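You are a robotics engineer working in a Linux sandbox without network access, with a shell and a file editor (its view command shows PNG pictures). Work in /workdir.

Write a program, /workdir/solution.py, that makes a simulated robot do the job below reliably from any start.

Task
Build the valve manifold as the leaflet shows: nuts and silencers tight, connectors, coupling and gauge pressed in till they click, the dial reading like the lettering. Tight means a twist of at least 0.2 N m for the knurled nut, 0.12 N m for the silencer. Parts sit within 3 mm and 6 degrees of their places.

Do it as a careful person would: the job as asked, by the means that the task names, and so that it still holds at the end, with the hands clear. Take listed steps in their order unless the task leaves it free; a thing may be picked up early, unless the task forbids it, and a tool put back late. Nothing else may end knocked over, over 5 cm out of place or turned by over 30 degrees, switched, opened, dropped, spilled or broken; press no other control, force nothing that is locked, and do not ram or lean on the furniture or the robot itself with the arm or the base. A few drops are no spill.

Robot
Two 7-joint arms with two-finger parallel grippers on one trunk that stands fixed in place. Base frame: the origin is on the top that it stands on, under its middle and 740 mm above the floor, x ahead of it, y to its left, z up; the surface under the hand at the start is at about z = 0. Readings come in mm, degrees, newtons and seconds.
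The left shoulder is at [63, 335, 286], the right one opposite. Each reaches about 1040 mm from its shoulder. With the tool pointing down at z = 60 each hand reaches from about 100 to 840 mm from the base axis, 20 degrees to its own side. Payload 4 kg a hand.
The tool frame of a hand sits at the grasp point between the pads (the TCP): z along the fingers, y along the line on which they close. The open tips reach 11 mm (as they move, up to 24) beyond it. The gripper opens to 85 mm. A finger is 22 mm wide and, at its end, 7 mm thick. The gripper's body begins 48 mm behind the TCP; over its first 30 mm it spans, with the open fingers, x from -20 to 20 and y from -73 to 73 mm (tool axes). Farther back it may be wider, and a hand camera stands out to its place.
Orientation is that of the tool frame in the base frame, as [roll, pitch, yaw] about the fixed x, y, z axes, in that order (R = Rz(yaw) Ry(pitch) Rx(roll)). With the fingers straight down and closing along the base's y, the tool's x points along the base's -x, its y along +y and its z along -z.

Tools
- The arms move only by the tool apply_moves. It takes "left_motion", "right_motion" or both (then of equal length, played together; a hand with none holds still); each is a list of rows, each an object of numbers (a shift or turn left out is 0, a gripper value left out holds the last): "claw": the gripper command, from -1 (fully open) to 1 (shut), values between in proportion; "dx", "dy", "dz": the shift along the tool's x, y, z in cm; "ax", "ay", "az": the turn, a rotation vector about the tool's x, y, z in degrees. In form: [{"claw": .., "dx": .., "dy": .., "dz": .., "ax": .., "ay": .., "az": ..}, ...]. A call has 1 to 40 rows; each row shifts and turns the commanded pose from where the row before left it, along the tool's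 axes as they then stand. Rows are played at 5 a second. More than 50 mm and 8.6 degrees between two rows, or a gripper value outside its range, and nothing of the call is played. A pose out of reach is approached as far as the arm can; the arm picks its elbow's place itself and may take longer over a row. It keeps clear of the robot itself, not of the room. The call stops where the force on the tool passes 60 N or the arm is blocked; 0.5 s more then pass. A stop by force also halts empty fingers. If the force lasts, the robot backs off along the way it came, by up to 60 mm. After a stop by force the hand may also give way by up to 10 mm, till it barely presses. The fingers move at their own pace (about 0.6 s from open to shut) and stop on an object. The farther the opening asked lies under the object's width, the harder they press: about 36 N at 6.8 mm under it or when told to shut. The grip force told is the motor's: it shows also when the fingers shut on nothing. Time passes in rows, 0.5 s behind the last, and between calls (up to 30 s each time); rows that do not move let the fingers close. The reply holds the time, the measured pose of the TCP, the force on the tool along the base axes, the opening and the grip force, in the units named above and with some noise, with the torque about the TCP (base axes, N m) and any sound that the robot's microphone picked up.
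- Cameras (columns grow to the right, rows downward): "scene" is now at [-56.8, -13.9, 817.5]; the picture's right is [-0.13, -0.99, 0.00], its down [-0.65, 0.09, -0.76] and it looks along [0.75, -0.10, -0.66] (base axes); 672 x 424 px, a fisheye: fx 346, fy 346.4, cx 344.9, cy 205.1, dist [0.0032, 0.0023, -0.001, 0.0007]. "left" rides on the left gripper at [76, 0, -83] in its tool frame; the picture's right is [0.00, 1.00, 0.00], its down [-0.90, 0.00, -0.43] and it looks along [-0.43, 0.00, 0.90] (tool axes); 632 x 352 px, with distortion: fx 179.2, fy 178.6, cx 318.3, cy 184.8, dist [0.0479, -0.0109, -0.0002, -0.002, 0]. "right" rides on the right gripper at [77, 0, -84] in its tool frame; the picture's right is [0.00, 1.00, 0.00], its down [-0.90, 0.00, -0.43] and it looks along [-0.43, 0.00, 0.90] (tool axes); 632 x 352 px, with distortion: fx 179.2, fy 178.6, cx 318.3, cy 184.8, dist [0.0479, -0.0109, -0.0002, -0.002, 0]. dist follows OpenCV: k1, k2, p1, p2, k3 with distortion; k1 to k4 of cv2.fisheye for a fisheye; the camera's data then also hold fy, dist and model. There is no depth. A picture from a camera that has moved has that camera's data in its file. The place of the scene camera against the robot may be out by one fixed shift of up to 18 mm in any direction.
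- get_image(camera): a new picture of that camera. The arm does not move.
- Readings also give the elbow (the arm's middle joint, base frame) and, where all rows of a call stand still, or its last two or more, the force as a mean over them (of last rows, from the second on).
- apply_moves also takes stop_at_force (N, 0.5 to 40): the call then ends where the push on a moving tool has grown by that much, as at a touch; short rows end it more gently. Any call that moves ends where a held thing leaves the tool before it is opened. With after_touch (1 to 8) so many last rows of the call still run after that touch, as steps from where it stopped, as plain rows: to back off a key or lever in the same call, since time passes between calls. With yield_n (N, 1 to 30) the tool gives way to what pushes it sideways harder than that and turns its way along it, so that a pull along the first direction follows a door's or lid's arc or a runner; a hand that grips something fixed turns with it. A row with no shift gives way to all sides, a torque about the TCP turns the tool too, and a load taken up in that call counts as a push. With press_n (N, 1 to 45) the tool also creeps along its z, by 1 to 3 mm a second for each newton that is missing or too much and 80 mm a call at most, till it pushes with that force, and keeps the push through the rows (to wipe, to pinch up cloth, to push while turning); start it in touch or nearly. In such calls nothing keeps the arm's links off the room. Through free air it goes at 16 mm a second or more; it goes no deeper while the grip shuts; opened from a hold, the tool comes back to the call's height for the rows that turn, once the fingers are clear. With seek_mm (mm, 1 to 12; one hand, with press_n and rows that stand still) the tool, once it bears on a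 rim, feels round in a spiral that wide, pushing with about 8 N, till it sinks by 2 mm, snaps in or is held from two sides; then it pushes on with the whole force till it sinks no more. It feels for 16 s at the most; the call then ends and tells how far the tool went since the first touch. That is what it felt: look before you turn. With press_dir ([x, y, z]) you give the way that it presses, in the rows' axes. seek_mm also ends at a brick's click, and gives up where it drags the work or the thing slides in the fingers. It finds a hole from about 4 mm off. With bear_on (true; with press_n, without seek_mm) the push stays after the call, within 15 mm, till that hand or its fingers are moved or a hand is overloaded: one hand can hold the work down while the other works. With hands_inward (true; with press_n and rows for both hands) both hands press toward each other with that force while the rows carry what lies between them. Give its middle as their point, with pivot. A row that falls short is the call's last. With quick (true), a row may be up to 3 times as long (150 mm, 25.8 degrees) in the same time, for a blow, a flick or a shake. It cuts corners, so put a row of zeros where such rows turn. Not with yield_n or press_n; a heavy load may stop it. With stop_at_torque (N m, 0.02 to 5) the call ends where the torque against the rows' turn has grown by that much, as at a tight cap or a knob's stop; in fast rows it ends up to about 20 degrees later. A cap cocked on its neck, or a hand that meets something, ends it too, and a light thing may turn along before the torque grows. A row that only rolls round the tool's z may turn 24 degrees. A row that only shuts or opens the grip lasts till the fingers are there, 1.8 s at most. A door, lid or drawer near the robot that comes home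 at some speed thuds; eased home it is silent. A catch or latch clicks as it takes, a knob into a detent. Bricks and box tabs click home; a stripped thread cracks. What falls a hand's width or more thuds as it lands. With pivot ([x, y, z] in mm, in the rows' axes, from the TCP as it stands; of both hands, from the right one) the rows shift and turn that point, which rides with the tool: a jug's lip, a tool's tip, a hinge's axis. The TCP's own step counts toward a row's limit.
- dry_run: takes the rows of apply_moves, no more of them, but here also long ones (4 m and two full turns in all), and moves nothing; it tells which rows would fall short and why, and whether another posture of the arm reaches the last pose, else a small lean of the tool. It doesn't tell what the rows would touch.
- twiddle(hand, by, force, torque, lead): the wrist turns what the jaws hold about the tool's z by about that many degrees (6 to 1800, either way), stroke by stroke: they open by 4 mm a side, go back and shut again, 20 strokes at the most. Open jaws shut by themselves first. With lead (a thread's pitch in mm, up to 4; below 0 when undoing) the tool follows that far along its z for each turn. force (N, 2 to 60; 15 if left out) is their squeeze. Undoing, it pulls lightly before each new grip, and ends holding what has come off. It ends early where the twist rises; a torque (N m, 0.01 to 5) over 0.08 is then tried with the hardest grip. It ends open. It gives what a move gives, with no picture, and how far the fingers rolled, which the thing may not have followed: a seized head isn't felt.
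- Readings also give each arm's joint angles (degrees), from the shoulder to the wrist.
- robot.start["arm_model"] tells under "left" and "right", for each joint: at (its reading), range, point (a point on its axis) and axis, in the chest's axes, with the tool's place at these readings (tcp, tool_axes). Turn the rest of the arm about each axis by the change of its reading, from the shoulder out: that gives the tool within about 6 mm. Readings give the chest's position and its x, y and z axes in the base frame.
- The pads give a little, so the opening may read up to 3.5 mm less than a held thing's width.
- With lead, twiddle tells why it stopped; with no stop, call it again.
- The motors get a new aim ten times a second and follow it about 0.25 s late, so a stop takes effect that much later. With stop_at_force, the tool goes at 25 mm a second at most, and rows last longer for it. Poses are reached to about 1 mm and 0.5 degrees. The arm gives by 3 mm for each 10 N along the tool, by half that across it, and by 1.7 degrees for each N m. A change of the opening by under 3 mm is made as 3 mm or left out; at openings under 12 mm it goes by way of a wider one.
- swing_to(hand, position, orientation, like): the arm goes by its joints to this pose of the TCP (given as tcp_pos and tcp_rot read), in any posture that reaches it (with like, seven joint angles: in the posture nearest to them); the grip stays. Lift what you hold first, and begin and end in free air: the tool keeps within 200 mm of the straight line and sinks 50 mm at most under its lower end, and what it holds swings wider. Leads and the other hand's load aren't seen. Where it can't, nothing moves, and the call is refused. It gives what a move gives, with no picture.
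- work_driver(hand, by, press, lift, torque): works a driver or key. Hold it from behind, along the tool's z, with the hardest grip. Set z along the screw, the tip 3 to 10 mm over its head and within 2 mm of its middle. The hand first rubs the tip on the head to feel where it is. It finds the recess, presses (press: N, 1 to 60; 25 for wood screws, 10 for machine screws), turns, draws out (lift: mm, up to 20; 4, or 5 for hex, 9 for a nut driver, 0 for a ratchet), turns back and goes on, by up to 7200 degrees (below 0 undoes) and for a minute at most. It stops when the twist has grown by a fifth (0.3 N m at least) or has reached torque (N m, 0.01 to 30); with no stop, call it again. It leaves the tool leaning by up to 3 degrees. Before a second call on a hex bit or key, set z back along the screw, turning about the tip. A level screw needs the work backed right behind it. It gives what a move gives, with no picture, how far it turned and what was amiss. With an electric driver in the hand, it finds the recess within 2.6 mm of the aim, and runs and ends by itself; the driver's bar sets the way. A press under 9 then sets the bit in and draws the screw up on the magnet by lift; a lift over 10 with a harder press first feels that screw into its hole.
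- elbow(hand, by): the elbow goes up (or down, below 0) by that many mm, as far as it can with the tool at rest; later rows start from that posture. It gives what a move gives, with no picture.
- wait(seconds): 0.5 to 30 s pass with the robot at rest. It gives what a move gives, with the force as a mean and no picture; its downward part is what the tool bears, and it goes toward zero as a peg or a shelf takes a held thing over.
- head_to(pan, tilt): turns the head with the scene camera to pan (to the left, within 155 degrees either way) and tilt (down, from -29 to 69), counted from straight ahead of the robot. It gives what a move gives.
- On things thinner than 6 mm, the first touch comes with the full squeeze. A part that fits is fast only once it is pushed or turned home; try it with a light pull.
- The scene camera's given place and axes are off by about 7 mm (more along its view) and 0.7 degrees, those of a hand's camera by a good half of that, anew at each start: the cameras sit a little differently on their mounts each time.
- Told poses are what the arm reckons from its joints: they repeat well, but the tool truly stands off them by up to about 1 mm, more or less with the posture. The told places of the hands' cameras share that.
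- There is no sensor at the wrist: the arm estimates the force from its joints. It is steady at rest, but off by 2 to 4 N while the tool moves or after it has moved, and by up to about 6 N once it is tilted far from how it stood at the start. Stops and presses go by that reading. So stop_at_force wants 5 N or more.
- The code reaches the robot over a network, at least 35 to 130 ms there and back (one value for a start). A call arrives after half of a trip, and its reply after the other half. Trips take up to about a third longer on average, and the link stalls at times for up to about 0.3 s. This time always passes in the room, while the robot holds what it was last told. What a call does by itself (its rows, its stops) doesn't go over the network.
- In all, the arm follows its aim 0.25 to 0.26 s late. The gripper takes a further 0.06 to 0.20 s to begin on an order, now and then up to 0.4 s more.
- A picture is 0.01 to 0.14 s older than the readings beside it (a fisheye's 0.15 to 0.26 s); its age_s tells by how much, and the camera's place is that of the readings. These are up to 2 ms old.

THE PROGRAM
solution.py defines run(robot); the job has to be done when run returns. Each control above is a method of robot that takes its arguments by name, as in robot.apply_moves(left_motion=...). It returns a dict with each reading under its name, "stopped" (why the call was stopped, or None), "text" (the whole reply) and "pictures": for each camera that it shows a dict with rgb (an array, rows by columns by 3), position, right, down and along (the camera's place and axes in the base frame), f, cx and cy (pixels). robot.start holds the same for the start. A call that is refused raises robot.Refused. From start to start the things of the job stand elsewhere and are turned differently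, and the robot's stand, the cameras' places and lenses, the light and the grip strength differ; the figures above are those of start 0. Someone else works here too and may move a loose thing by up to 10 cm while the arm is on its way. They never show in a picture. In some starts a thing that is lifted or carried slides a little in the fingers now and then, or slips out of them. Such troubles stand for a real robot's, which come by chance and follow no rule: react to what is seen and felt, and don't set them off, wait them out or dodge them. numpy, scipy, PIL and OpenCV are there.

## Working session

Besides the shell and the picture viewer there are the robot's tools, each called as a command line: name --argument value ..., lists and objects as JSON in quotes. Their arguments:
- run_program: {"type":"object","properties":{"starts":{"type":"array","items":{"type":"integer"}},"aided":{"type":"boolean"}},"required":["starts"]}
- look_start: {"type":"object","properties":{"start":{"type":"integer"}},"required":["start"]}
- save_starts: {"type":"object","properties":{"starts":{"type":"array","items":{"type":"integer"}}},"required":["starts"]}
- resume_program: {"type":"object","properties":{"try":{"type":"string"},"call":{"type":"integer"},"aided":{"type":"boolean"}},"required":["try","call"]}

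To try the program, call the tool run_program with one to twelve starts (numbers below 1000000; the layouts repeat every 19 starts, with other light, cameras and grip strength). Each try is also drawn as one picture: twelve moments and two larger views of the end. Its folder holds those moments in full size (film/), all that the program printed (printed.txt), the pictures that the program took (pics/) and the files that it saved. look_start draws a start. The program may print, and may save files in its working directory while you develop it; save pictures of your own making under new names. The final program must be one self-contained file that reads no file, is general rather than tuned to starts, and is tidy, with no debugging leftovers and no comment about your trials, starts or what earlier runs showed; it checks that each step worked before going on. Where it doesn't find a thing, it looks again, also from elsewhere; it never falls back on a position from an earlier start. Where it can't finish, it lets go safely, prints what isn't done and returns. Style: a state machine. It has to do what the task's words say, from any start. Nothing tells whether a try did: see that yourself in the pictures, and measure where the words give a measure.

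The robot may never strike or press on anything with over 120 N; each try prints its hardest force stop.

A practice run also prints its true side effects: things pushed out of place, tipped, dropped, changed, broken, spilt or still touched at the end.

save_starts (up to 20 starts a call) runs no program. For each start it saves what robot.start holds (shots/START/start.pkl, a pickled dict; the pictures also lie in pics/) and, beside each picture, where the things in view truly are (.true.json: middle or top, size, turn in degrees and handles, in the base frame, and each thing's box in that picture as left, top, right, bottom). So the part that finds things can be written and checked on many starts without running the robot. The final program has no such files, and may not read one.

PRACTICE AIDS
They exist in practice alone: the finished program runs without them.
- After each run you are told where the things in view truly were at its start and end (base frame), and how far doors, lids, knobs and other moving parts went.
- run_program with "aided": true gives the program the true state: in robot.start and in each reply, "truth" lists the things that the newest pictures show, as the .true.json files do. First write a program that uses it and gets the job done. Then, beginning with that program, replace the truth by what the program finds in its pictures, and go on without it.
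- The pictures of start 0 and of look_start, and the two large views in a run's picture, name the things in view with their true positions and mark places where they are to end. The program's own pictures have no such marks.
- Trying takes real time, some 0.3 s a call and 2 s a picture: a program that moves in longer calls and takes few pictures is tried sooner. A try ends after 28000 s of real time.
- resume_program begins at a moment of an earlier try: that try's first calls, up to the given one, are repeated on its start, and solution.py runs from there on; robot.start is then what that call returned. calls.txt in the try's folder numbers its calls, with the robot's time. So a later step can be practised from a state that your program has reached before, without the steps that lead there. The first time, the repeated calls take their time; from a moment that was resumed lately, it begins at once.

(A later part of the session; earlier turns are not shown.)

```bash
cd /workdir && cat src/a_geometry.py src/b_models.py
```

```text
import collections
import functools
import itertools
import math

import cv2
import numpy as np
from scipy.optimize import least_squares
from scipy.spatial.transform import Rotation

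# ---------------------------------------------------------------------------
# Poses: 4 x 4 matrices, millimetres and degrees
# ---------------------------------------------------------------------------

UP = np.array([0., 0., 1.])
HERE = np.eye(4)
ARMS = ('left', 'right')


def vec(*v):
    return np.array(v, float)


def unit(v):
    return v / (np.linalg.norm(v, axis=-1, keepdims=True) + 1e-12)


def pose(p=(0, 0, 0), R=None):
    T = np.eye(4)
    T[:3, 3] = p
    if R is not None:
        T[:3, :3] = R
    return T


def shift(x=0., y=0., z=0.):
    return pose((x, y, z))


def turn(axis, degrees):
    """Rotation about the axis 0, 1 or 2."""
    c, s = math.cos(math.radians(degrees)), math.sin(math.radians(degrees))
    i, j = (axis + 1) % 3, (axis + 2) % 3
    T = np.eye(4)
    T[i, i], T[i, j], T[j, i], T[j, j] = c, -s, s, c
    return T


def flat_pose(x, y, yaw, z=0.):
    return shift(x, y, z) @ turn(2, yaw)


def inverse(T):
    return pose(-T[:3, :3].T @ T[:3, 3], T[:3, :3].T)


def carry(T, points):
    return np.asarray(points, float) @ T[:3, :3].T + T[:3, 3]


def rotation(rotvec):
    return cv2.Rodrigues(np.radians(np.asarray(rotvec, float)))[0]


def rotvec(R):
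    return Rotation.from_matrix(R).as_rotvec(degrees=True)


def nudged(T, delta):
    """T shifted and turned in its own axes by the six numbers of delta."""
    return T @ pose(delta[:3], rotation(delta[3:]))


def offset(A, B):
    """The six numbers that nudge A into B."""
    D = inverse(A) @ B
    return np.r_[D[:3, 3], rotvec(D[:3, :3])]


def moved(T, by):
    return shift(*by) @ T


def heading(T):
    return math.degrees(math.atan2(T[1, 0], T[0, 0]))


def angle_between(a, b):
    return math.degrees(math.acos(float(np.clip(unit(a) @ unit(b), -1, 1))))


def tilt(T):
    return angle_between(T[:3, 2], UP)


def wrap(degrees):
    return (degrees + 180.) % 360. - 180.


def gap(A, B):
    """Distance and angle between two poses."""
    d = offset(A, B)
    return float(np.linalg.norm(d[:3])), float(np.linalg.norm(d[3:]))


def blend(A, B, t):
    R = A[:3, :3] @ rotation(t * rotvec(A[:3, :3].T @ B[:3, :3]))
    return pose(A[:3, 3] + t * (B[:3, 3] - A[:3, 3]), R)


def aligning(a, b):
    """The shortest rotation that takes direction a to direction b."""
    axis = np.cross(a, b)
    if np.linalg.norm(axis) < 1e-9:
        axis = np.cross(a, vec(1, 0, 0) if abs(a[0]) < .9 else vec(0, 1, 0))
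    return rotation(unit(axis) * angle_between(a, b))


# ---------------------------------------------------------------------------
# Shapes: unions of convex solids, with marks on their faces
# ---------------------------------------------------------------------------

class Solid:
    """A convex solid lofted through rings of equally many points."""

    def __init__(self, rings, colour, frame=None):
        rings = np.array(rings, float)
        if frame is not None:
            rings = carry(frame, rings)
        self.colour, self.rings = colour, rings
        self.corners = rings.reshape(-1, 3)
        self.middle = self.corners.mean(0)
        self.radius = np.linalg.norm(self.corners - self.middle, axis=1).max()
        after = np.roll(rings, -1, 1)
        sides = unit(np.cross(after[:-1] - rings[:-1] + after[1:] - rings[1:], rings[1:] - rings[:-1]))
        top = unit(np.cross(rings[-1] - rings[-1].mean(0), after[-1] - rings[-1].mean(0)).sum(0))
        n = rings.shape[1]
        self.bands = np.concatenate([np.tile(-top, (1, n, 1)), sides, np.tile(top, (1, n, 1))])
        self.normals = np.concatenate([sides.reshape(-1, 3), [-top, top]])
        self.levels = (self.corners @ self.normals.T).max(0)

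    def edges(self):
        """Both ends of every edge and the normals of the two faces that meet in it."""
        rings, bands = self.rings, self.bands
        round_edges = rings, np.roll(rings, -1, 1), bands[:-1], bands[1:]
        long_edges = rings[:-1], rings[1:], np.roll(bands[1:-1], 1, 1), bands[1:-1]
        return [np.concatenate([a.reshape(-1, 3), b.reshape(-1, 3)]) for a, b in zip(round_edges, long_edges)]

    def surface(self, spacing):
        """Points spread over the faces, with their normals and areas."""
        rings = np.concatenate([self.rings[:1] * 0 + self.rings[0].mean(0), self.rings,
                                self.rings[:1] * 0 + self.rings[-1].mean(0)])
        after = np.roll(rings, -1, 1)
        samples = []
        for a, b, c, d, normal in zip(*(v.reshape(-1, 3) for v in (rings[:-1], after[:-1], rings[1:], after[1:],
                                                                   self.bands))):
            wide, long = np.linalg.norm([b - a, d - c], axis=1), np.linalg.norm(c + d - a - b) / 2
            rows = max(round(long / spacing), 1)
            for v in (np.arange(rows) + .5) / rows:
                width = wide[0] + v * (wide[1] - wide[0])
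                count = max(round(width / spacing), 1)
                u = (np.arange(count)[:, None] + .5) / count
                points = (1 - v) * (a + u * (b - a)) + v * (c + u * (d - c))
                samples.append(np.c_[points, np.tile(np.r_[normal, width * long / rows / count], (count, 1))])
        return thinned(np.concatenate(samples), spacing)

    def distance(self, points):
        """Signed distance; somewhat too small off the edges."""
        return (points @ self.normals.T - self.levels).max(-1)

    def entry(self, origin, rays):
        """Multiples of the rays at which they enter the solid (inf for a miss)."""
        slope = rays @ self.normals.T
        slope[np.abs(slope) < 1e-9] = 1e-9
        t = (self.levels - self.normals @ origin) / slope
        near = np.where(slope < 0, t, -np.inf).max(1)
        far = np.where(slope > 0, t, np.inf).min(1)
        return np.where((near < far) & (far > 0), near, np.inf)


def thinned(samples, spacing):
    """Merges surface samples that lie close together and face the same way."""
    cells = np.c_[np.floor(samples[:, :3] / spacing + .37), np.round(samples[:, 3:6] * 1.4)]
    _, group = np.unique(cells, axis=0, return_inverse=True)
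    area = samples[:, 6] + 1e-6
    sums = np.stack([np.bincount(group.ravel(), samples[:, k] * area) for k in range(6)], 1)
    total = np.bincount(group.ravel(), area)
    return np.c_[sums[:, :3] / total[:, None], unit(sums[:, 3:]), total]


def block(x, y, z, colour, corner=0., bevel=0., frame=None):
    """A box over the ranges x, y and z, with rounded upright edges and bevelled ends."""
    def ring(height, inset):
        r = max(corner - inset, .05) if corner else 0.
        points = []
        for k, (sx, sy) in enumerate(((1, 1), (-1, 1), (-1, -1), (1, -1))):
            cx, cy = x[sx > 0] - sx * (r + inset), y[sy > 0] - sy * (r + inset)
            for a in np.radians(90 * k + (np.linspace(0, 90, 4) if corner else vec(45))):
                points.append((cx + r * math.cos(a), cy + r * math.sin(a), height))
        return points
    steps = [(z[0], 0.), (z[1], 0.)]
    if bevel:
        steps = [(z[0], bevel), (z[0] + bevel, 0.), (z[1] - bevel, 0.), (z[1], bevel)]
    return Solid([ring(*step) for step in steps], colour, frame)


def turned(profile, colour, frame=None, sides=20):
    """A solid of revolution about z through (height, radius) pairs."""
    a = np.arange(sides) * 2 * np.pi / sides
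    grow = 2 / (1 + math.cos(math.pi / sides))
    return Solid([np.c_[grow * r * np.cos(a), grow * r * np.sin(a), np.full(sides, z)] for z, r in profile],
                 colour, frame)


def prism(outline, x, colour, frame=None):
    """The convex hull of points in the y-z plane, drawn out over the range x."""
    hull = cv2.convexHull(np.array(outline, np.float32))[:, 0]
    return Solid([np.c_[np.full(len(hull), end), hull] for end in x], colour, frame)


class Mark:
    """A hole or a spot: a disc or a rectangle in the x-y plane of a frame."""

    def __init__(self, frame, outline, colour):
        self.frame, self.outline, self.colour = frame, np.array(outline, float), colour

    def edges(self):
        ring = carry(self.frame, np.c_[self.outline, np.zeros(len(self.outline))])
        normal = np.tile(self.frame[:3, 2], (len(ring), 1))
        return [ring, np.roll(ring, -1, 0), normal, normal]

    def covers(self, points):
        local = np.abs(carry(inverse(self.frame), points))
        return ((local < np.r_[self.outline.max(0), .5]).all(1)
                & (np.hypot(*local[:, :2].T) < np.hypot(*self.outline[0])))


def disc(frame, diameter, colour='black'):
    a = np.arange(16) * np.pi / 8
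    return Mark(frame, .51 * diameter * np.c_[np.cos(a), np.sin(a)], colour)


def slot(frame, length, width):
    return Mark(frame, vec((1, 1), (-1, 1), (-1, -1), (1, -1)) * (length / 2, width / 2), 'black')


class Shape:
    """Solids and marks, with samples of their edges and surfaces."""

    def __init__(self, solids, marks=(), spacing=2.5):
        self.solids, self.marks = list(solids), list(marks)
        self.corners = np.concatenate([s.corners for s in self.solids])
        self.low, self.high = self.corners.min(0), self.corners.max(0)
        self.middle = (self.low + self.high) / 2
        self.radius = np.linalg.norm(self.corners - self.middle, axis=1).max()
        samples = []
        for index, piece in enumerate(self.solids + self.marks):
            a, b, first, second = piece.edges()
            length = np.linalg.norm(b - a, axis=1)
            count = np.maximum(np.round(length / spacing), 1).astype(int)
            k = np.repeat(np.arange(len(a)), count)
            t = np.concatenate([(np.arange(c) + .5) / c for c in count])[:, None]
            weight = np.minimum(length / count / spacing, 1.)[k]
            samples.append(np.c_[a[k] + t * (b - a)[k], unit(b - a)[k], first[k], second[k], weight,
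                                 np.full(len(k), index)])
        samples = np.concatenate(samples)
        samples = samples[samples[:, 12] > .2]
        self.points, self.tangents, self.first, self.second = np.split(samples[:, :12], 4, axis=1)
        self.weights, self.piece = samples[:, 12], samples[:, 13].astype(int)
        self.is_mark = self.piece >= len(self.solids)
        self.is_crease = (self.first * self.second).sum(1) < .5
        self.spacing = spacing

    def skin(self):
        """Points of the outer surface with their normals, areas and colours."""
        samples = [solid.surface(1.4 * self.spacing) for solid in self.solids]
        colours = np.concatenate([[s.colour] * len(points) for s, points in zip(self.solids, samples)]).astype('U8')
        samples = np.concatenate(samples)
        outside = self.distance(samples[:, :3] + .6 * samples[:, 3:6]) > 0
        samples, colours = samples[outside], colours[outside]
        for mark in self.marks:
            colours[mark.covers(samples[:, :3])] = mark.colour
        return samples[:, :3], samples[:, 3:6], samples[:, 6], colours

    def distance(self, points):
        return np.min([s.distance(points) for s in self.solids], axis=0)

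    def entry(self, origin, rays):
        """Nearest entry of each ray and the index of the solid that it meets."""
        t = np.full((len(self.solids), len(rays)), np.inf)
        directions = unit(rays)
        for i, solid in enumerate(self.solids):
            to_middle = solid.middle - origin
            near = np.flatnonzero(to_middle @ to_middle - (directions @ to_middle) ** 2 < solid.radius ** 2)
            if len(near):
                t[i, near] = solid.entry(origin, rays[near])
        return t.min(0), t.argmin(0)


def joined(bodies, spacing):
    """One shape made of several (shape, pose) bodies."""
    return Shape([Solid(s.rings, s.colour, T) for shape, T in bodies for s in shape.solids],
                 [Mark(T @ m.frame, m.outline, m.colour) for shape, T in bodies for m in shape.marks], spacing)


# ---------------------------------------------------------------------------
# The things of the job. Every frame has z up and its front toward -y.
# ---------------------------------------------------------------------------

PLATE_TOP, TRAY_TOP, STUD_TOP, DIAL = 28., 22., 96.5, 25.5
STUDS = (-58., 0., 58.)
COLUMNS = (-60.8, 0., 60.8)
FORWARD = turn(0, 90)
FLIPPED = turn(0, 180)


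def hole(x, y, z, diameter, colour='black'):
    return disc(shift(x, y, z), diameter, colour)


def rod(low, high, radius, colour, frame=None, sides=20):
    return turned([(low, radius), (high, radius)], colour, frame, sides)


PLATE = Shape([block((-130, 130), (-55, 55), (0, PLATE_TOP), 'metal', corner=1)]
              + [rod(PLATE_TOP, 86, 4.7, 'brass', shift(x, 22), 12) for x in STUDS]
              + [rod(86, STUD_TOP, 3.9, 'brass', shift(x, 22), 12) for x in STUDS]
              + [rod(PLATE_TOP, 39.5, 2.2, 'metal', shift(x, 35), 8) for x in STUDS],
              [hole(x, 30, PLATE_TOP, 14) for x in (-110.7, 110.7)] + [hole(x, 9, PLATE_TOP, 4.8) for x in STUDS]
              + [hole(-105, -30, PLATE_TOP, 9.8), hole(105, -30, PLATE_TOP, 11.7)], spacing=3.5)
VALVE_TRAY = Shape([block((-90, 90), (-130, 130), (0, TRAY_TOP), 'tray', corner=1)], spacing=6)
FITTING_TRAY = Shape(VALVE_TRAY.solids,
                     [hole(x, 33.5, TRAY_TOP, d) for x, d in zip(COLUMNS, (12.8, 12.8, 11.2))]
                     + [hole(0, 97.5, TRAY_TOP, 9)] + [slot(shift(x, -30.3, TRAY_TOP), 17, 4.8) for x in COLUMNS],
                     spacing=6)

SEAL = Shape([block((-16, 16), (-21, 21), (0, 4), 'red', corner=3)],
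             [disc(side @ shift(0, y, 2), d, 'none') for side in (shift(z=2), shift(z=2) @ FLIPPED)
              for y, d in ((0, 11.2), (-13, 6), (13, 6))], spacing=2)
BODY = Shape([block((-16, 16), (-21, 21), (0, 22), 'blue', corner=1),
              rod(22, 28.5, 2, 'metal', shift(0, 13), 8), rod(21, 31, 5, 'brass', shift(z=11.3) @ FORWARD, 12)],
             [hole(0, 0, 22, 12.4), disc(FLIPPED, 12)], spacing=2)
COIL = Shape([block((-15, 15), (-18, 20), (0, 31.6), 'black', corner=3),
              block((-15, 15), (-50, -18), (0, 12), 'black', corner=1)],
             [hole(0, 0, 31.6, 10.6), hole(-6, -36, 12, 5), hole(6, -36, 12, 5)], spacing=2)
NUT = Shape([rod(0, 13, 12.8, 'metal')], [hole(0, 0, 13, 9.7), disc(FLIPPED, 9.6)], spacing=2)
CONNECTOR = Shape([block((-12, 12), (-12, 12), (0, 26), 'grey', corner=1.5, bevel=.8),
                   rod(12, 16, 5.5, 'black', shift(z=14) @ FORWARD, 12),
                   rod(16, 25.6, 7.4, 'black', shift(z=14) @ FORWARD, 12),
                   rod(26, 27, 3, 'brass', sides=12)]
                  + [rod(-9, 0, 2, 'brass', shift(x), 8) for x in (-6, 6)], spacing=2)
SILENCER = Shape([rod(0, 10.7, 11.3, 'brass'), turned([(10.7, 9.8), (35.6, 5.5)], 'bronze'), rod(-8, 0, 5, 'brass')],
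                 spacing=2)
COUPLING = Shape([rod(0, 20, 9, 'black'), rod(20, 24, 8.4, 'blue'), rod(-13, 0, 4.6, 'metal', sides=12)],
                 [hole(0, 0, 24, 8)], spacing=2)
GAUGE = Shape([turned([(6.5, 19.3), (24, 20), (DIAL, 19.3)], 'black', sides=28), rod(0, 6.5, 7, 'brass', sides=12),
               rod(-14, 0, 4, 'brass', sides=12)], [hole(0, 0, DIAL, 36, 'white')], spacing=2)

LEANING = shift(z=4) @ turn(0, 60)
LEAFLET = Shape([block((-210, 210), (0, 300), (-3, 0), 'paper', frame=LEANING),
                 block((-210, 210), (5, 190), (0, 3), 'paper')], spacing=20)
WORK = (PLATE, VALVE_TRAY, FITTING_TRAY)
WALL = Shape([block((-1500, 1500), (0, 200), (0, 1500), 'wall')], spacing=500)
```

```bash
cd /workdir && cat src/c_vision.py src/f_search.py
```

```text
# ---------------------------------------------------------------------------
# Pictures and the fitting of shapes to their edges
# ---------------------------------------------------------------------------

MOUNT_ERROR = vec(5, 5, 6, .6, .6, .6)


class View:
    """One picture with its camera; mount holds the corrections of the cameras' told poses."""

    def __init__(self, camera, picture, mounts, tools, widths, limbs):
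        self.camera, self.mounts, self.tools, self.widths, self.limbs = camera, mounts, tools, widths, limbs
        self.rgb = np.asarray(picture['rgb'])
        self.rows, self.columns = self.rgb.shape[:2]
        u, _, v = np.linalg.svd(np.c_[picture['right'], picture['down'], picture['along']])
        self.told = pose(picture['position'], u @ v)
        self.focal = vec(picture['f'], picture.get('fy', picture['f']))
        self.centre = vec(picture['cx'], picture['cy'])
        self.dist = np.zeros(5)
        self.dist[:len(picture.get('dist', []))] = picture.get('dist', [])
        self.fisheye = picture.get('model') == 'fisheye'
        self.cache, self.load = {}, []

    @property
    def pose(self):
        return self.told @ self.mounts[self.camera]

    @property
    def eye(self):
        return self.pose[:3, 3]

    @property
    def tones(self):
        """The picture on a scale that keeps edges between dark faces."""
        if 'tones' not in self.cache:
            self.cache['tones'] = cv2.GaussianBlur(np.sqrt(self.rgb.astype(np.float32) + 8), (0, 0), .6)
        return self.cache['tones']

    def lens(self, Q):
        """Pixels of points given in the camera's own axes."""
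        depth = np.maximum(Q[..., 2], 1e-3)
        x, y = Q[..., 0] / depth, Q[..., 1] / depth
        r2 = x * x + y * y
        if self.fisheye:
            r = np.sqrt(r2) + 1e-9
            a = np.arctan(r)
            s = a * np.polyval(np.r_[self.dist[3::-1], 1.], a * a) / r
            return np.stack([x * s, y * s], -1) * self.focal + self.centre
        k1, k2, p1, p2, k3 = self.dist
        r2 = np.minimum(r2, 4.5)
        s = 1 + r2 * (k1 + r2 * (k2 + r2 * k3))
        xy = [x * s + 2 * p1 * x * y + p2 * (r2 + 2 * x * x), y * s + p1 * (r2 + 2 * y * y) + 2 * p2 * x * y]
        return np.stack(xy, -1) * self.focal + self.centre

    def project(self, points):
        return self.lens(carry(inverse(self.pose), points))

    def rays(self, pixels):
        K = np.array([[self.focal[0], 0, self.centre[0]], [0, self.focal[1], self.centre[1]], [0, 0, 1]])
        pixels = np.asarray(pixels, float).reshape(-1, 1, 2)
        if self.fisheye:
            xy = cv2.fisheye.undistortPoints(pixels, K, self.dist[:4])
        else:
            xy = cv2.undistortPoints(pixels, K, self.dist)
        return unit(np.c_[xy.reshape(-1, 2), np.ones(len(pixels))]) @ self.pose[:3, :3].T

    def on_level(self, pixels, z):
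        rays = self.rays(pixels)
        return self.eye + rays * ((z - self.eye[2]) / np.minimum(rays[:, 2:], -1e-3))

    def within(self, pixels, margin=3):
        return ((pixels > margin) & (pixels < vec(self.columns, self.rows) - 1 - margin)).all(-1)

    def hands(self):
        """The two grippers as they stood for this picture, and what they held."""
        return [(hand_shape(round(self.widths[arm])), self.tools[arm]) for arm in ARMS] + self.load


def sample(image, pixels):
    """Bilinear samples of an image at an array of pixels."""
    flat = np.asarray(pixels, np.float32).reshape(-1, 2)
    padded = np.resize(flat, ((len(flat) // 512 + 1) * 512, 2)) if len(flat) else np.zeros((512, 2), np.float32)
    values = cv2.remap(image, padded.reshape(-1, 512, 2), None, cv2.INTER_LINEAR, borderMode=cv2.BORDER_REPLICATE)
    return values.reshape(len(padded), -1)[:len(flat)].reshape(np.shape(pixels)[:-1] + image.shape[2:])


def hidden(eye, points, bodies, slack=1.):
    """Which of the points lie behind one of the (shape, pose) bodies."""
    result = np.zeros(len(points), bool)
    if not len(points):
        return result
    reach = np.linalg.norm(points - eye, axis=1)
    directions = (points - eye) / reach[:, None]
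    for shape, T in bodies:
        to_middle = carry(T, shape.middle) - eye
        along = np.clip(directions @ to_middle, 0, reach)
        near = np.linalg.norm(directions * along[:, None] - to_middle, axis=1) < shape.radius
        near = np.flatnonzero(near & ~result)
        if len(near):
            t, _ = shape.entry(carry(inverse(T), eye), directions[near] @ T[:3, :3])
            result[near] = (t > 0) & (t < reach[near] - slack)
    return result


def visible_edges(view, shape, T, others):
    """Indices of the shape's edge samples that the view shows, and which of them are outlines."""
    eye = carry(inverse(T), view.eye)
    to_eye = unit(eye - shape.points)
    first, second = (shape.first * to_eye).sum(1), (shape.second * to_eye).sum(1)
    outline = (first > 0) != (second > 0)
    crease = shape.is_crease & (first > 0) & (second > 0)
    keep = np.where(shape.is_mark, first > .25, outline | crease)
    keep &= np.abs((shape.tangents * to_eye).sum(1)) < .95
    index = np.flatnonzero(keep)
    points = carry(T, shape.points[index])
    inside = view.within(view.project(points)) & (points[:, 2] > -1.5)
    index, points = index[inside], points[inside]
    lifted = points + (.25 * (shape.first + shape.second)[index]) @ T[:3, :3].T
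    shown = ~hidden(view.eye, lifted, [(shape, T)] + list(others), .5)
    return index[shown], outline[index[shown]]


def find_edges(view, pixels, normals, reach):
    """Offsets along the normals to the likeliest edges of the picture, with their strengths."""
    steps = np.arange(-reach - 1.5, reach + 1.6, .5)
    along = normals[:, ::-1] * vec(1, -1)
    line = pixels[:, None] + steps[None, :, None] * normals[:, None]
    profile = sum(sample(view.tones, line + k * along[:, None]) for k in (-1, 0, 1)) / 3
    slope = np.linalg.norm(profile[:, 2:] - profile[:, :-2], axis=2)
    left, middle, right = slope[:, :-2], slope[:, 1:-1], slope[:, 2:]
    places = steps[2:-2]
    peak = (middle >= left) & (middle > right) & (middle > .22)
    merit = np.where(peak, np.sqrt(middle) * np.exp(-.5 * (places / (.8 * reach)) ** 2), 0)
    rows, best = np.arange(len(pixels)), merit.argmax(1)
    a, b, c = left[rows, best], middle[rows, best], right[rows, best]
    fine = np.clip(.25 * (a - c) / np.minimum(a - 2 * b + c, -1e-6), -.3, .3)
    return places[best] + fine, np.where(merit[rows, best] > 0, b, 0.)


class Fit:
    """A shape whose pose is sought, in the room or (with a holder) in that hand's tool frame.

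    sigma is the expected error of T: shifts along and turns about the axes of that frame.
    """

    def __init__(self, shape, T, sigma, holder=None):
        self.shape, self.pose, self.prior, self.holder = shape, T, T, holder
        self.sigma = np.asarray(sigma, float)
        self.match = self.seen = 0.

    def stiffness(self):
        axes = np.kron(np.eye(2), self.pose[:3, :3])
        return axes.T @ np.diag(self.sigma ** -2) @ axes

    def in_room(self, view):
        return view.tools[self.holder] @ self.pose if self.holder else self.pose


def edge_equations(view, fit, index, reach):
    """Residuals in pixels, weights, and derivatives by the shape's pose and by the camera's."""
    shape = fit.shape
    M = inverse(view.pose) @ fit.in_room(view)
    P = shape.points[index]
    Q = carry(M, P)
    pixels = view.lens(Q)
    J = np.stack([(view.lens(Q + .01 * e) - pixels) / .01 for e in np.eye(3)], -1)
    tangents = np.einsum('nij,nj->ni', J, shape.tangents[index] @ M[:3, :3].T)
    normals = unit(tangents[:, ::-1] * vec(1, -1))
    residual, strength = find_edges(view, pixels, normals, reach)
    by_q = np.einsum('ni,nij->nj', normals, J)
    by_p = by_q @ M[:3, :3]
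    by_shape = np.c_[by_p, np.radians(np.cross(P, by_p))]
    by_camera = -np.c_[by_q, np.radians(np.cross(Q, by_q))]
    length = shape.weights[index] * np.minimum(np.linalg.norm(tangents, axis=1), 1.5)
    return residual, length, np.minimum(strength, 1.), by_shape, by_camera


def refine(fits, views, others=(), reaches=(5, 3, 2, 1.5, 1.5), cameras=()):
    """Draws the shapes' edges onto those of the pictures; the mounts of the named cameras are corrected along."""
    size = 6 * (len(fits) + len(cameras))
    shown = {}
    for step, reach in enumerate(reaches):
        H, g = np.zeros((size, size)), np.zeros(size)
        for i, fit in enumerate(fits):
            matched = total = 0.
            for k, view in enumerate(views):
                if step % 2 == 0:
                    rest = [(f.shape, f.in_room(view)) for f in fits if f is not fit]
                    rest += list(others) + view.hands()
                    shown[i, k] = visible_edges(view, fit.shape, fit.in_room(view), rest)
                index, outline = shown[i, k]
                if len(index) < 4:
                    continue
                r, length, strength, by_shape, by_camera = edge_equations(view, fit, index, reach)
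                length = length * np.where(outline | fit.shape.is_mark[index], 1., .4)
                w = length * strength / (1 + (r / (.35 * reach)) ** 2) ** 2
                matched += (length * (strength > 0) * (np.abs(r) < 1.)).sum()
                total += length.sum()
                slots, J = np.arange(6 * i, 6 * i + 6), by_shape
                if view.camera in cameras:
                    first = 6 * (len(fits) + cameras.index(view.camera))
                    slots, J = np.r_[slots, first:first + 6], np.c_[by_shape, by_camera]
                H[np.ix_(slots, slots)] += J.T @ (J * w[:, None])
                g[slots] += J.T @ (w * r)
            fit.seen, fit.match = total, matched / max(total, 1e-6)
        pulls = [(offset(f.pose, f.prior), f.stiffness()) for f in fits]
        pulls += [(offset(views[0].mounts[n], HERE), np.diag(MOUNT_ERROR ** -2)) for n in cameras]
        for i, (pull, stiffness) in enumerate(pulls):
            H[6 * i:6 * i + 6, 6 * i:6 * i + 6] += stiffness
            g[6 * i:6 * i + 6] += stiffness @ pull
        delta = np.linalg.solve(H, g)
        for i, fit in enumerate(fits):
            fit.pose = nudged(fit.pose, delta[6 * i:6 * i + 6])
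        for i, name in enumerate(cameras, len(fits)):
            views[0].mounts[name] = nudged(views[0].mounts[name], delta[6 * i:6 * i + 6])
    return fits


def fit_mount(views, fit, sightings, others):
    """Corrects a hand camera's mount from pictures of one shape; sightings are its poses as each alone shows it."""
    camera, mounts, corners = views[0].camera, views[0].mounts, fit.shape.solids[0].corners
    pixels = [view.project(carry(T, corners)) for view, T in zip(views, sightings)]

    def errors(x):
        mounts[camera], fit.pose = nudged(HERE, x[:6] * MOUNT_ERROR), fit.prior @ flat_pose(*x[6:])
        misses = [view.project(carry(fit.pose, corners)) - seen for view, seen in zip(views, pixels)]
        return np.r_[np.ravel(misses) / 3, x[:6]]
    errors(least_squares(errors, np.zeros(9), loss='soft_l1').x)
    refine([fit], views, others, (5, 4, 3, 3, 2, 2, 1.5, 1.5, 1.5), [camera])


# ---------------------------------------------------------------------------
# Finding shapes by their colours
# ---------------------------------------------------------------------------

# Means and spreads of warmth, greenness and brightness (logarithms), counted from those of the table's wood.
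PALETTE = {'wood': [((0, 0, -.1), (.07, .025, .33))],
           'tray': [((-.41, 0, -.35), (.08, .022, .35))],
           'metal': [((-.39, -.045, .1), (.09, .025, .4))],
           'white': [((-.37, -.04, .2), (.09, .025, .4))],
           'grey': [((-.4, -.04, -.3), (.08, .03, .5))],
           'black': [((-.39, -.045, -1.45), (.12, .045, .48))],
           'blue': [((-1.15, -.1, -.5), (.18, .08, .45)), ((-1.22, .22, -.75), (.12, .16, .55))],
           'red': [((.66, -.29, -.3), (.2, .07, .45))],
           'brass': [((.38, .12, -.5), (.22, .055, .5)), ((-.12, .02, .28), (.17, .04, .2))],
           'bronze': [((.47, .1, -.6), (.17, .045, .42))],
           'paper': [((-.32, -.03, .15), (.08, .025, .3))]}
ANYTHING = -1.
MOTLEY = ('paper', 'robot', 'hand', 'wall')


def shades(view):
    """Warmth, greenness and brightness of every pixel against the table in the same picture."""
    if 'shades' not in view.cache:
        L = np.log(cv2.GaussianBlur(view.rgb.astype(np.float32), (0, 0), .6) + 6)
        F = np.stack([L[..., 0] - L[..., 2], L[..., 1] - (L[..., 0] + L[..., 2]) / 2, L.mean(2)], -1)
        y, x = np.mgrid[:view.rows:6, :view.columns:6].reshape(2, -1)
        ground, some = view.on_level(np.c_[x, y], 0), F[y, x]
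        likely = (ground[:, 0] > 0) & (np.hypot(*ground[:, :2].T) < 850) & (some[:, 1] > -.08) & (some[:, 2] > 3.8)
        some = some[likely] if likely.sum() > 100 else some
        F -= np.median(some[np.abs(some[:, 0] - np.percentile(some[:, 0], 85, method='lower')) < .1], axis=0)
        F[..., 0] = np.clip(F[..., 0], -1.25, .9)
        view.cache['shades'] = F
    return view.cache['shades']


def likelihood(features, colour):
    return np.max([-np.log(spread.prod() * 40) - 3.5 * np.log1p((((features - mean) / spread) ** 2).sum(-1) / 4)
                   for mean, spread in np.array(PALETTE[colour], np.float32)], axis=0)


def ball_entry(origin, rays, centres, radii):
    along = rays @ (centres - origin).T
    inside = radii ** 2 - ((centres - origin) ** 2).sum(1) + along ** 2
    return np.where((inside > 0) & (along > 0), along - np.sqrt(np.abs(inside)), np.inf).min(1)


class Backdrop:
    """What a part of a picture would show of the known bodies alone, and how the picture differs from that."""

    def __init__(self, view, bodies, around=None, table='wood', telling=()):
        self.view, self.telling, self.maps = view, telling, {}
        low, high = vec(0, 0), vec(view.columns, view.rows)
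        if around is not None:
            pixels = view.project(around)
            low, high = np.clip(pixels.min(0) - 4, 0, high - 8), np.clip(pixels.max(0) + 4, 8, high)
        self.corner = low.astype(int)
        (x0, y0), (x1, y1) = self.corner, np.maximum(high, low + 8).astype(int)
        self.features = shades(view)[y0:y1, x0:x1]
        y, x = np.mgrid[y0:y1:2, x0:x1:2]
        rays = view.rays(np.c_[x.ravel(), y.ravel()] + .5)
        depth = np.where(rays[:, 2] < -.05, -view.eye[2] / np.minimum(rays[:, 2], -.05), 5000.)
        colours = np.full(len(rays), table, 'U8')
        for shape, T in list(bodies) + view.hands() + [(TRUNK, np.eye(4))]:
            t, index = shape.entry(carry(inverse(T), view.eye), rays @ T[:3, :3])
            nearer = (t > 0) & (t < depth)
            depth[nearer], colours[nearer] = t[nearer], np.array([s.colour for s in shape.solids])[index[nearer]]
        t = ball_entry(view.eye, rays, view.limbs[:, :3], view.limbs[:, 3])
        colours[t < depth], depth = 'robot', np.minimum(t, depth)

        def enlarged(values):
            return cv2.resize(values.reshape(x.shape).astype(np.float32), None, fx=2, fy=2,
                              interpolation=cv2.INTER_NEAREST)[:y1 - y0, :x1 - x0]
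        self.depth = cv2.erode(enlarged(depth), np.ones((3, 3)))
        self.expected = np.full(self.depth.shape, ANYTHING - 2, np.float32)
        for colour in np.unique(colours):
            there = cv2.dilate(enlarged(colours == colour), np.ones((3, 3))) > 0
            fit = likelihood(self.features, colour) if colour in PALETTE else ANYTHING
            self.expected = np.where(there, np.maximum(self.expected, fit), self.expected)
        self.telling_nothing = cv2.dilate(enlarged(np.isin(colours, MOTLEY)), np.ones((5, 5))) > 0
        self.maps['known'] = np.clip(self.expected - ANYTHING, -2, 0).astype(np.float32)

    def evidence(self, colour, points):
        """How much better the picture fits this colour at the points than it fits the known bodies."""
        if colour not in self.maps:
            fit = likelihood(self.features, colour) if colour in PALETTE else self.expected
            self.maps[colour] = np.clip(fit - self.expected, -3, 3).astype(np.float32)
            self.maps[colour] *= 3 if colour in self.telling else 1
            self.maps[colour][self.telling_nothing] = np.minimum(self.maps[colour][self.telling_nothing], 0)
        local = carry(inverse(self.view.pose), points)
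        pixels = self.view.lens(local)
        shown = self.view.within(pixels, 1) & (local[..., 2] > 10)
        shown &= np.linalg.norm(local, axis=-1) < sample(self.depth, pixels - self.corner) + 6
        return np.where(shown, sample(self.maps[colour], pixels - self.corner), np.float32(0))


def facing_skin(view, shape, T):
    """The shape's skin points that face the camera, with their sizes in pixels and their colours."""
    points, normals, areas, colours = shape.skin
    to_eye = carry(inverse(T), view.eye) - points
    distance = np.linalg.norm(to_eye, axis=1)
    sizes = areas * (to_eye * normals).sum(1) * view.focal[0] ** 2 / distance ** 3
    index = np.flatnonzero(sizes > 0)
    index = index[~hidden(view.eye, carry(T, points[index] + .7 * normals[index]), [(shape, T)])]
    return carry(T, points[index]), sizes[index], colours[index]


def support(backdrops, shape, T):
    """Evidence for the shape at this pose, summed over its pixels, and the number of these."""
    total = count = 0.
    for backdrop in backdrops:
        points, sizes, colours = facing_skin(backdrop.view, shape, T)
        for colour in np.unique(colours):
            evidence = backdrop.evidence(colour, points[colours == colour])
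            total += evidence @ sizes[colours == colour]
            count += (evidence != 0) @ sizes[colours == colour]
    return total, count


def climb(merit, T, centre, steps):
    """Shifts and turns a pose about a point of its shape for as long as its merit grows."""
    best = merit(T)
    for mm, degrees in steps:
        moves = [shift(*centre) @ nudged(HERE, sign * move) @ shift(*-centre)
                 for move in np.diag([mm] * 3 + [degrees] * 3) for sign in (1, -1)]
        for _ in range(3):
            before = best
            for move in moves:
                value = merit(T @ move)
                if value > best:
                    best, T = value, T @ move
            if best == before:
                break
    return T


def scan(backdrops, shape, poses, half, step):
    """Slides each pose over a level grid of this half width; gives the evidence and the shifts of the grid."""
    n = np.maximum(np.round(np.ones(2) * half / step), 1).astype(int)
    centre = poses[0][:3, 3] * (1, 1, 0)
    margin = math.ceil(max(np.abs(carry(T, shape.corners) - centre)[:, :2].max() for T in poses) / step) + 1
    grid = step * np.stack(np.meshgrid(*(np.arange(-k - margin, k + margin + 1) for k in n), [0], indexing='ij'), -1)
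    totals = np.zeros((len(poses), *(2 * n + 1)), np.float32)
    for backdrop in backdrops:
        layers = {}
        for total, T in zip(totals, poses):
            points, sizes, colours = facing_skin(backdrop.view, shape, T)
            cells = np.round((points - centre) / step).astype(int) + (margin, margin, 0)
            for (i, j, level), size, colour in zip(cells.tolist(), sizes.tolist(), colours.tolist()):
                if (colour, level) not in layers:
                    layers[colour, level] = backdrop.evidence(colour, centre + grid[:, :, 0] + (0, 0, level * step))
                total += size * layers[colour, level][i:i + total.shape[0], j:j + total.shape[1]]
    return totals.reshape(len(poses), -1), grid[margin:-margin, margin:-margin].reshape(-1, 3)


def best_poses(backdrops, shape, poses, half, step):
    """Each of the poses at its likeliest place within the half width, the likeliest first."""
    totals, shifts = scan(backdrops, shape, poses, half, step)
    return [moved(poses[i], shifts[totals[i].argmax()]) for i in np.argsort(-totals.max(1))]


@functools.lru_cache(maxsize=None)
def surround(shape):
    """A ring of ground about a shape; where a part lies by itself, that shows nothing strange."""
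    return Shape([block((-5, 5), (-5, 5), (-1, 0), 'known', frame=turn(2, a) @ shift(shape.radius + 10))
                  for a in range(0, 360, 20)], spacing=8)


def best_places(backdrops, shape, poses, half, step, count):
    """The likeliest poses at a number of places that lie apart."""
    totals, shifts = scan(backdrops, shape, poses, half, step)
    ring = shift(*carry(poses[0], shape.middle)[:2], carry(poses[0], shape.corners)[:, 2].min())
    evidence, found = totals.max(0) + scan(backdrops, surround(shape), [ring], half, step)[0][0], []
    while len(found) < count and evidence.max() > 0:
        k = evidence.argmax()
        found.append(moved(poses[totals[:, k].argmax()], shifts[k]))
        evidence[np.linalg.norm(shifts - shifts[k], axis=1) < 30] = 0
    return found
```

```bash
cd /workdir && cat src/d_arms.py src/e_rig.py src/g_kinds.py
```

```text
# ---------------------------------------------------------------------------
# The robot's own build: gripper, joints, and the parts that stand still
# ---------------------------------------------------------------------------

UPPER_ARM, FOREARM, WRIST = 420.8, 314.4, 309.5
SHOULDERS = {'left': vec(60, 330, 286), 'right': vec(60, -330, 286)}
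SENSES = {'left': vec(-1, 1, 1, 1, 1, 1, 1), 'right': vec(1, 1, -1, 1, -1, 1, -1)}
JOINT_LOW, JOINT_HIGH = vec(-171, -123, -171, 5, -171, -114, -167), vec(171, 123, 171, 143.5, 171, 114, 167)
CAMERA = vec(76, 0, -83)
PAD_HALF, PAD_LENGTH, FULL_OPENING = 11., 38., 85.
HALF_TURN = np.diag([-1., -1., 1.])


def tip_reach(width):
    """How far the fingertips stand beyond the TCP at this opening."""
    return 11 + .94 * (math.sqrt(57.15 ** 2 - (min(width, FULL_OPENING) / 2 - 4.9) ** 2) - 43.04)


def finger_solids(width):
    tip, y = tip_reach(width), width / 2
    solids = []
    for side in (np.eye(4), turn(2, 180)):
        knuckle = [(y, tip - 38), (y + 14, tip - 37), (y + 31, tip - 44), (y + 32, tip - 52),
                   (62 + y / 7, -64 - y / 2.3), (56 + y / 7, -72 - y / 2.3), (8, -86), (8, -72)]
        solids += [block((-PAD_HALF, PAD_HALF), (y, y + 7), (tip - PAD_LENGTH, tip), 'hand', frame=side),
                   prism([(y + 7, tip - 5), (y + 13.5, tip - 9), (y + 13.5, tip - 40), (y + 7, tip - 40)],
                         (-10, 10), 'hand', side),
                   prism(knuckle, (-15, 15), 'hand', side)]
    return solids + [prism([(-20, -48), (20, -48), (40, -80), (-40, -80)], (-20, 20), 'hand')]


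@functools.lru_cache(maxsize=None)
def hand_shape(width):
    return Shape(finger_solids(width), spacing=4)


@functools.lru_cache(maxsize=None)
def finger_points(width):
    """Points over the fingers, their links and the palm."""
    shape = hand_shape(width)
    return np.concatenate([shape.corners, shape.points, shape.skin[0]])


def balls(radius, *centres):
    return [(*centre, radius) for centre in centres]


HAND_BALLS = np.array(
    balls(22, *[(0, y, -82) for y in (-22, 0, 22)])
    + balls(41, *[(0, 0, z) for z in range(-118, -260, -22)])
    + balls(13, *[(-45, y, z) for y in (-8, 8) for z in (-91, -109)])
    + balls(13, *[(x, y, z) for x, z in ((72, -91), (88, -98), (80, -106), (64, -102)) for y in (-6, 6)])
    + balls(10, (52, 0, -110), (42, 0, -116))
    + balls(21, *[(x, y, -151) for x in (46, 68) for y in (-25, 0, 25)])
    + balls(50, (0, 0, -280)) + balls(66, (0, 0, -WRIST)), float)


@functools.lru_cache(maxsize=None)
def finger_balls(width):
    """A few balls that hold the fingers, for paths through free air."""
    tip, y = tip_reach(width), width / 2
    return np.array([ball for s in (-1, 1) for ball in
                     balls(14, (0, s * (y + 6), tip - 9), (0, s * (y + 6), tip - 27))
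                     + balls(21, (0, s * (y + 16), tip - 49), (0, s * 50, -76))] + balls(26, (0, 0, -68)), float)


TRUNK = Shape([rod(0, 25, 52, 'robot'), block((-40, 76), (-27, 27), (60, 108), 'robot'), rod(0, 100, 36, 'robot'),
               Solid([[(x + dx, y, z) for x, y in ((25, 25), (-25, 25), (-25, -25), (25, -25))]
                      for dx, z in ((-15, 100), (-85, 850))], 'robot')]
              + [rod(0, 340, 52, 'robot', shift(*SHOULDERS[arm][:2]), 12) for arm in ARMS], spacing=20)


def joint_turn(axis, degrees):
    return turn(axis, degrees)[:3, :3]


def forward(arm, joints):
    """Elbow, wrist and tool pose at these joint angles."""
    a = SENSES[arm] * joints
    R = joint_turn(2, a[0]) @ joint_turn(1, a[1])
    elbow = SHOULDERS[arm] + UPPER_ARM * R[:, 2]
    R = R @ joint_turn(2, a[2]) @ joint_turn(1, a[3])
    wrist = elbow + FOREARM * R[:, 2]
    R = R @ joint_turn(2, a[4]) @ joint_turn(1, a[5]) @ joint_turn(2, a[6]) @ HALF_TURN
    return elbow, wrist, pose(wrist + WRIST * R[:, 2], R)


def joints_for(arm, T, swivel=0.):
    """Joint angles for a tool pose with the elbow up and swivelled sideways, or None."""
    reach = T[:3, 3] - WRIST * T[:3, 2] - SHOULDERS[arm]
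    length = math.sqrt(reach @ reach)
    if not 200 < length < UPPER_ARM + FOREARM - 8 or math.hypot(*reach[:2]) < 80:
        return None
    line = reach / length
    along = (UPPER_ARM ** 2 - FOREARM ** 2 + length ** 2) / (2 * length)
    upward = unit(UP - line[2] * line)
    sideways = unit(vec(-line[1], line[0], 0))
    elbow = along * line + math.sqrt(UPPER_ARM ** 2 - along ** 2) * (
        math.cos(math.radians(swivel)) * upward + math.sin(math.radians(swivel)) * sideways)
    sign = 1. if elbow[:2] @ line[:2] >= 0 else -1.
    a = np.zeros(7)
    a[0] = math.degrees(math.atan2(sign * elbow[1], sign * elbow[0]))
    a[1] = sign * math.degrees(math.acos(min(elbow[2] / UPPER_ARM, 1.)))
    R = joint_turn(2, a[0]) @ joint_turn(1, a[1])
    x, y, z = (reach - elbow) @ R / FOREARM
    a[2], a[3] = math.degrees(math.atan2(y, x)), math.degrees(math.acos(min(z, 1.)))
    M = (R @ joint_turn(2, a[2]) @ joint_turn(1, a[3])).T @ T[:3, :3] @ HALF_TURN
    a[4:] = np.degrees([math.atan2(M[1, 2], M[0, 2]), math.acos(min(M[2, 2], 1.)), math.atan2(M[2, 1], -M[2, 0])])
    if abs(a[4]) > 110:
        a[4:] = wrap(a[4] + 180), -a[5], wrap(a[6] + 180)
    joints = SENSES[arm] * a
    return joints if (joints > JOINT_LOW).all() and (joints < JOINT_HIGH).all() else None


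def link_balls(arm, joints):
    """Balls that hold the upper arm and the forearm."""
    elbow, wrist, _ = forward(arm, joints)
    upper = SHOULDERS[arm] + np.linspace(.35, 1, 6)[:, None] * (elbow - SHOULDERS[arm])
    lower = elbow + np.linspace(.15, .85, 5)[:, None] * (wrist - elbow)
    return np.r_[np.c_[upper, np.full(6, 64.)], np.c_[lower, np.full(5, 56.)]]


def hand_balls(T, width=None):
    """Balls that hold a hand at this pose; with an opening, its fingers too."""
    local = HAND_BALLS if width is None else np.r_[HAND_BALLS, finger_balls(round(width))]
    return np.c_[carry(T, local[:, :3]), local[:, 3]]


# ---------------------------------------------------------------------------
# The link to the robot
# ---------------------------------------------------------------------------

STILL = {'dz': 0.}


def claw(width):
    return float(np.clip(1 - 2 * width / FULL_OPENING, -1, 1))


def row(delta):
    """A row of apply_moves from a shift in millimetres and a rotation vector."""
    return dict(zip(('dx', 'dy', 'dz', 'ax', 'ay', 'az'), map(float, np.r_[delta[:3] / 10, delta[3:]])))


class Rig:
    """Keeps the newest readings and the commanded tool poses."""

    def __init__(self, robot):
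        self.robot, self.readings, self.sounds = robot, dict(robot.start), ''
        self.mounts = {camera: np.eye(4) for camera in ARMS + ('scene',)}
        self.aims = {arm: self.tool(arm) for arm in ARMS}

    def call(self, control, **arguments):
        reply = getattr(self.robot, control)(**arguments)
        self.readings.update(reply)
        self.sounds += str(reply.get('heard') or '')
        return reply

    def tool(self, arm):
        angles = self.readings[arm + '_tcp_rot']
        return pose(self.readings[arm + '_tcp_pos'], Rotation.from_euler('xyz', angles, degrees=True).as_matrix())

    def joints(self, arm):
        return np.array(self.readings[arm + '_joint angles'], float)

    def width(self, arm):
        return float(self.readings[arm + '_gripper_width'])

    def force(self, arm):
        return np.array(self.readings[arm + '_wrist_force'], float)

    def limbs(self, arm, fingers=True):
        """Balls that hold an arm with its hand."""
        return np.r_[link_balls(arm, self.joints(arm)), hand_balls(self.tool(arm), self.width(arm) if fingers else None)]

    def look(self, camera):
        picture = self.call('get_image', camera=camera)['pictures'][camera]
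        limbs = [link_balls(arm, self.joints(arm)) if arm == camera else self.limbs(arm, False) for arm in ARMS]
        return View(camera, picture, self.mounts, {arm: self.tool(arm) for arm in ARMS},
                    {arm: self.width(arm) for arm in ARMS}, np.concatenate(limbs))

    def play(self, arm, rows, **guards):
        return self.call('apply_moves', **{arm + '_motion': rows}, **guards)

    def rows_to(self, arm, goal, step):
        start = self.aims[arm]
        distance, angle = gap(start, goal)
        count = max(math.ceil(distance / step), math.ceil(angle / 8), 1)
        stations = [blend(start, goal, k / count) for k in range(count + 1)]
        return [row(offset(a, b)) for a, b in zip(stations, stations[1:])]

    def move(self, arm, goal, step=45., settle=False, **guards):
        """A straight move; tells whether it ran to its end."""
        rows = self.rows_to(arm, goal, step) + [STILL] * settle
        for first in range(0, len(rows), 40):
            if self.play(arm, rows[first:first + 40], **guards)['stopped']:
                self.aims[arm] = self.tool(arm)
                return False
        self.aims[arm] = goal
        return True

    def swing(self, arm, goal, joints):
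        angles = Rotation.from_matrix(goal[:3, :3]).as_euler('xyz', degrees=True)
        reply = self.call('swing_to', hand=arm, position=goal[:3, 3].tolist(), orientation=angles.tolist(),
                          like=joints.tolist())
        self.aims[arm] = self.tool(arm) if reply['stopped'] else goal
        return not reply['stopped']

    def grip(self, arm, width):
        self.play(arm, [{'claw': claw(width)}])
        return self.width(arm)


# ---------------------------------------------------------------------------
# The kinds of parts: how they lie, how they are held, where they belong
# ---------------------------------------------------------------------------

SIDES = [sign * axis for axis in np.eye(3) for sign in (1, -1)]
RIGHT, LEFT, BACK, FRONT, TOP, BOTTOM = SIDES
ROLLS = [turn(2, a) for a in range(0, 360, 15)]


def tipped(degrees):
    """The direction that is up in a round part whose axis leans by this angle."""
    return turn(0, -degrees)[:3, 2]


class Grip:
    """The pads close along an axis of the part, on faces that overlap within a box."""

    def __init__(self, axis, x, y, z, cost=0.):
        self.axis, self.cost = axis, cost
        self.low, self.high = vec(x, y, z).T
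        self.width = (self.high - self.low)[axis]


class Place:
    """Where a part can stand on a fixture (or, with no base, on the table); a stud or hole guides it over the depth."""

    def __init__(self, base, local, depth=0.):
        self.base, self.local, self.depth = base, local, depth


class Thread:
    """A part touches its thread at a height over its seat; it is tightened with the torque."""

    def __init__(self, height, lead, torque):
        self.height, self.lead, self.torque = height, lead, torque


class Kind:
    """rests are the directions that are up when the part lies still; twins are turns that leave it looking the same."""

    def __init__(self, name, shape, grips, rests, pockets, seats, twins=(HERE,), thread=None, clicks=False):
        self.name, self.shape, self.grips, self.rests = name, shape, grips, rests
        self.pockets, self.seats, self.twins, self.thread, self.clicks = pockets, seats, twins, thread, clicks
        self.is_round = len(twins) >= len(ROLLS)

    def telling(self):
        """The colours of the small features, which tell one way of lying from another."""
        _, _, areas, colours = self.shape.skin
        return [c for c in ('brass', 'blue') if 0 < areas[colours == c].sum() < .15 * areas.sum()]

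    def lying(self, up, yaw=0., level=0.):
        """The pose in which the part touches a level with this direction up and its middle over the origin."""
        T = turn(2, yaw) @ pose(R=aligning(up, UP))
        x, y, _ = carry(T, self.shape.middle)
        return moved(T, (-x, -y, level - carry(T, self.shape.corners)[:, 2].min()))

    def rests_at(self, T):
        if self.is_round:
            return any(abs(tilt(T) - angle_between(up, UP)) < 1 for up in self.rests)
        return any(angle_between(T[2, :3], up) < 1 for up in self.rests)

    def ways_to_lie(self, step, level=0.):
        """Poses for every rest, and for ways to lean, at yaws this step apart."""
        others = [tipped(a) for a in (0, 25, 50, 130, 155, 180)] if self.is_round else SIDES
        ups = self.rests + [up for up in others if all(angle_between(up, rest) > 5 for rest in self.rests)]
        return [[self.lying(up, yaw, level) for yaw in range(0, 360, 360 if self.is_round and abs(up[2]) > .99 else step)]
                for up in ups]


def places(base, xs, y, z, depth=0.):
    return [Place(base, shift(x, y, z), depth) for x in xs]


def on_studs(z):
    return places(PLATE, STUDS, 22, z, STUD_TOP - z)


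def either_way_up(twins, height):
    return twins + [shift(z=height) @ FLIPPED @ twin for twin in twins]


SILENCERS = Kind('silencer', SILENCER,
                 [Grip(0, (-11.4, 11.4), (-1, 1), (0, 10.7)), Grip(2, (-4, 4), (-4, 4), (-8, 35.6), 30)],
                 [tipped(102)], places(FITTING_TRAY, COLUMNS[:2], 33.5, TRAY_TOP, 8),
                 places(PLATE, (-110.7, 110.7), 30, PLATE_TOP, 8), ROLLS, Thread(6, 1.4, .2))
SEALS = Kind('seal plate', SEAL,
             [Grip(0, (-16, 16), (-18, 18), (0, 4)), Grip(1, (-13, 13), (-21, 21), (0, 4))],
             [TOP, BOTTOM], places(VALVE_TRAY, COLUMNS, -98.7, 29), on_studs(PLATE_TOP), either_way_up([HERE], 4))
BODIES = Kind('valve body', BODY,
              [Grip(0, (-16, 16), (-21, 21), (0, 22)), Grip(1, (-4, 4), (-31, 21), (7, 15), 20),
               Grip(2, (-16, 16), (-21, 9), (0, 22))],
              [TOP, RIGHT, LEFT, FRONT], places(VALVE_TRAY, COLUMNS, -18.5, TRAY_TOP), on_studs(32))
COILS = Kind('coil', COIL,
             [Grip(0, (-15, 15), (-16, 18), (0, 31.6)), Grip(1, (-13, 13), (-50, 20), (0, 12), 20),
              Grip(2, (-15, 15), (-18, 20), (0, 31.6))],
             [TOP, RIGHT, LEFT, FRONT], places(VALVE_TRAY, COLUMNS, 89.4, TRAY_TOP), on_studs(54))
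NUTS = Kind('knurled nut', NUT, [Grip(0, (-12.5, 12.5), (-1, 1), (0, 13)), Grip(2, (-9, 9), (-9, 9), (0, 13))],
            [TOP, tipped(90)], places(FITTING_TRAY, COLUMNS, -103.3, TRAY_TOP), on_studs(85.6),
            either_way_up(ROLLS, 13), Thread(6.3, 1., .3))
CONNECTORS = Kind('connector', CONNECTOR,
                  [Grip(0, (-12, 12), (-11, 11), (1, 25)), Grip(1, (-5, 5), (-25.6, 12), (9, 19), 10),
                   Grip(2, (-7, 7), (-2, 2), (-9, 27), 40)],
                  [RIGHT, LEFT, FRONT], places(FITTING_TRAY, COLUMNS, -30.3, TRAY_TOP, 9),
                  places(PLATE, STUDS, -14, 66, 9), clicks=True)
GAUGES = Kind('gauge', GAUGE, [Grip(0, (-20, 20), (-1, 1), (7, 24)), Grip(2, (-3, 3), (-3, 3), (-14, 25.5), 30)],
              [tipped(90), BOTTOM], places(FITTING_TRAY, [0], 97.5, TRAY_TOP, 14),
              places(PLATE, [-105], -30, PLATE_TOP, 14), ROLLS, clicks=True)
COUPLINGS = Kind('coupling', COUPLING,
                 [Grip(0, (-9.4, 9.4), (-1, 1), (0, 20)), Grip(2, (-4, 4), (-4, 4), (-13, 24), 30)],
                 [tipped(90), BOTTOM], places(FITTING_TRAY, COLUMNS[2:], 33.5, TRAY_TOP, 13),
                 places(PLATE, [105], -30, PLATE_TOP, 13), ROLLS, clicks=True)
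KINDS = (SILENCERS, SEALS, BODIES, COILS, NUTS, CONNECTORS, GAUGES, COUPLINGS)
```

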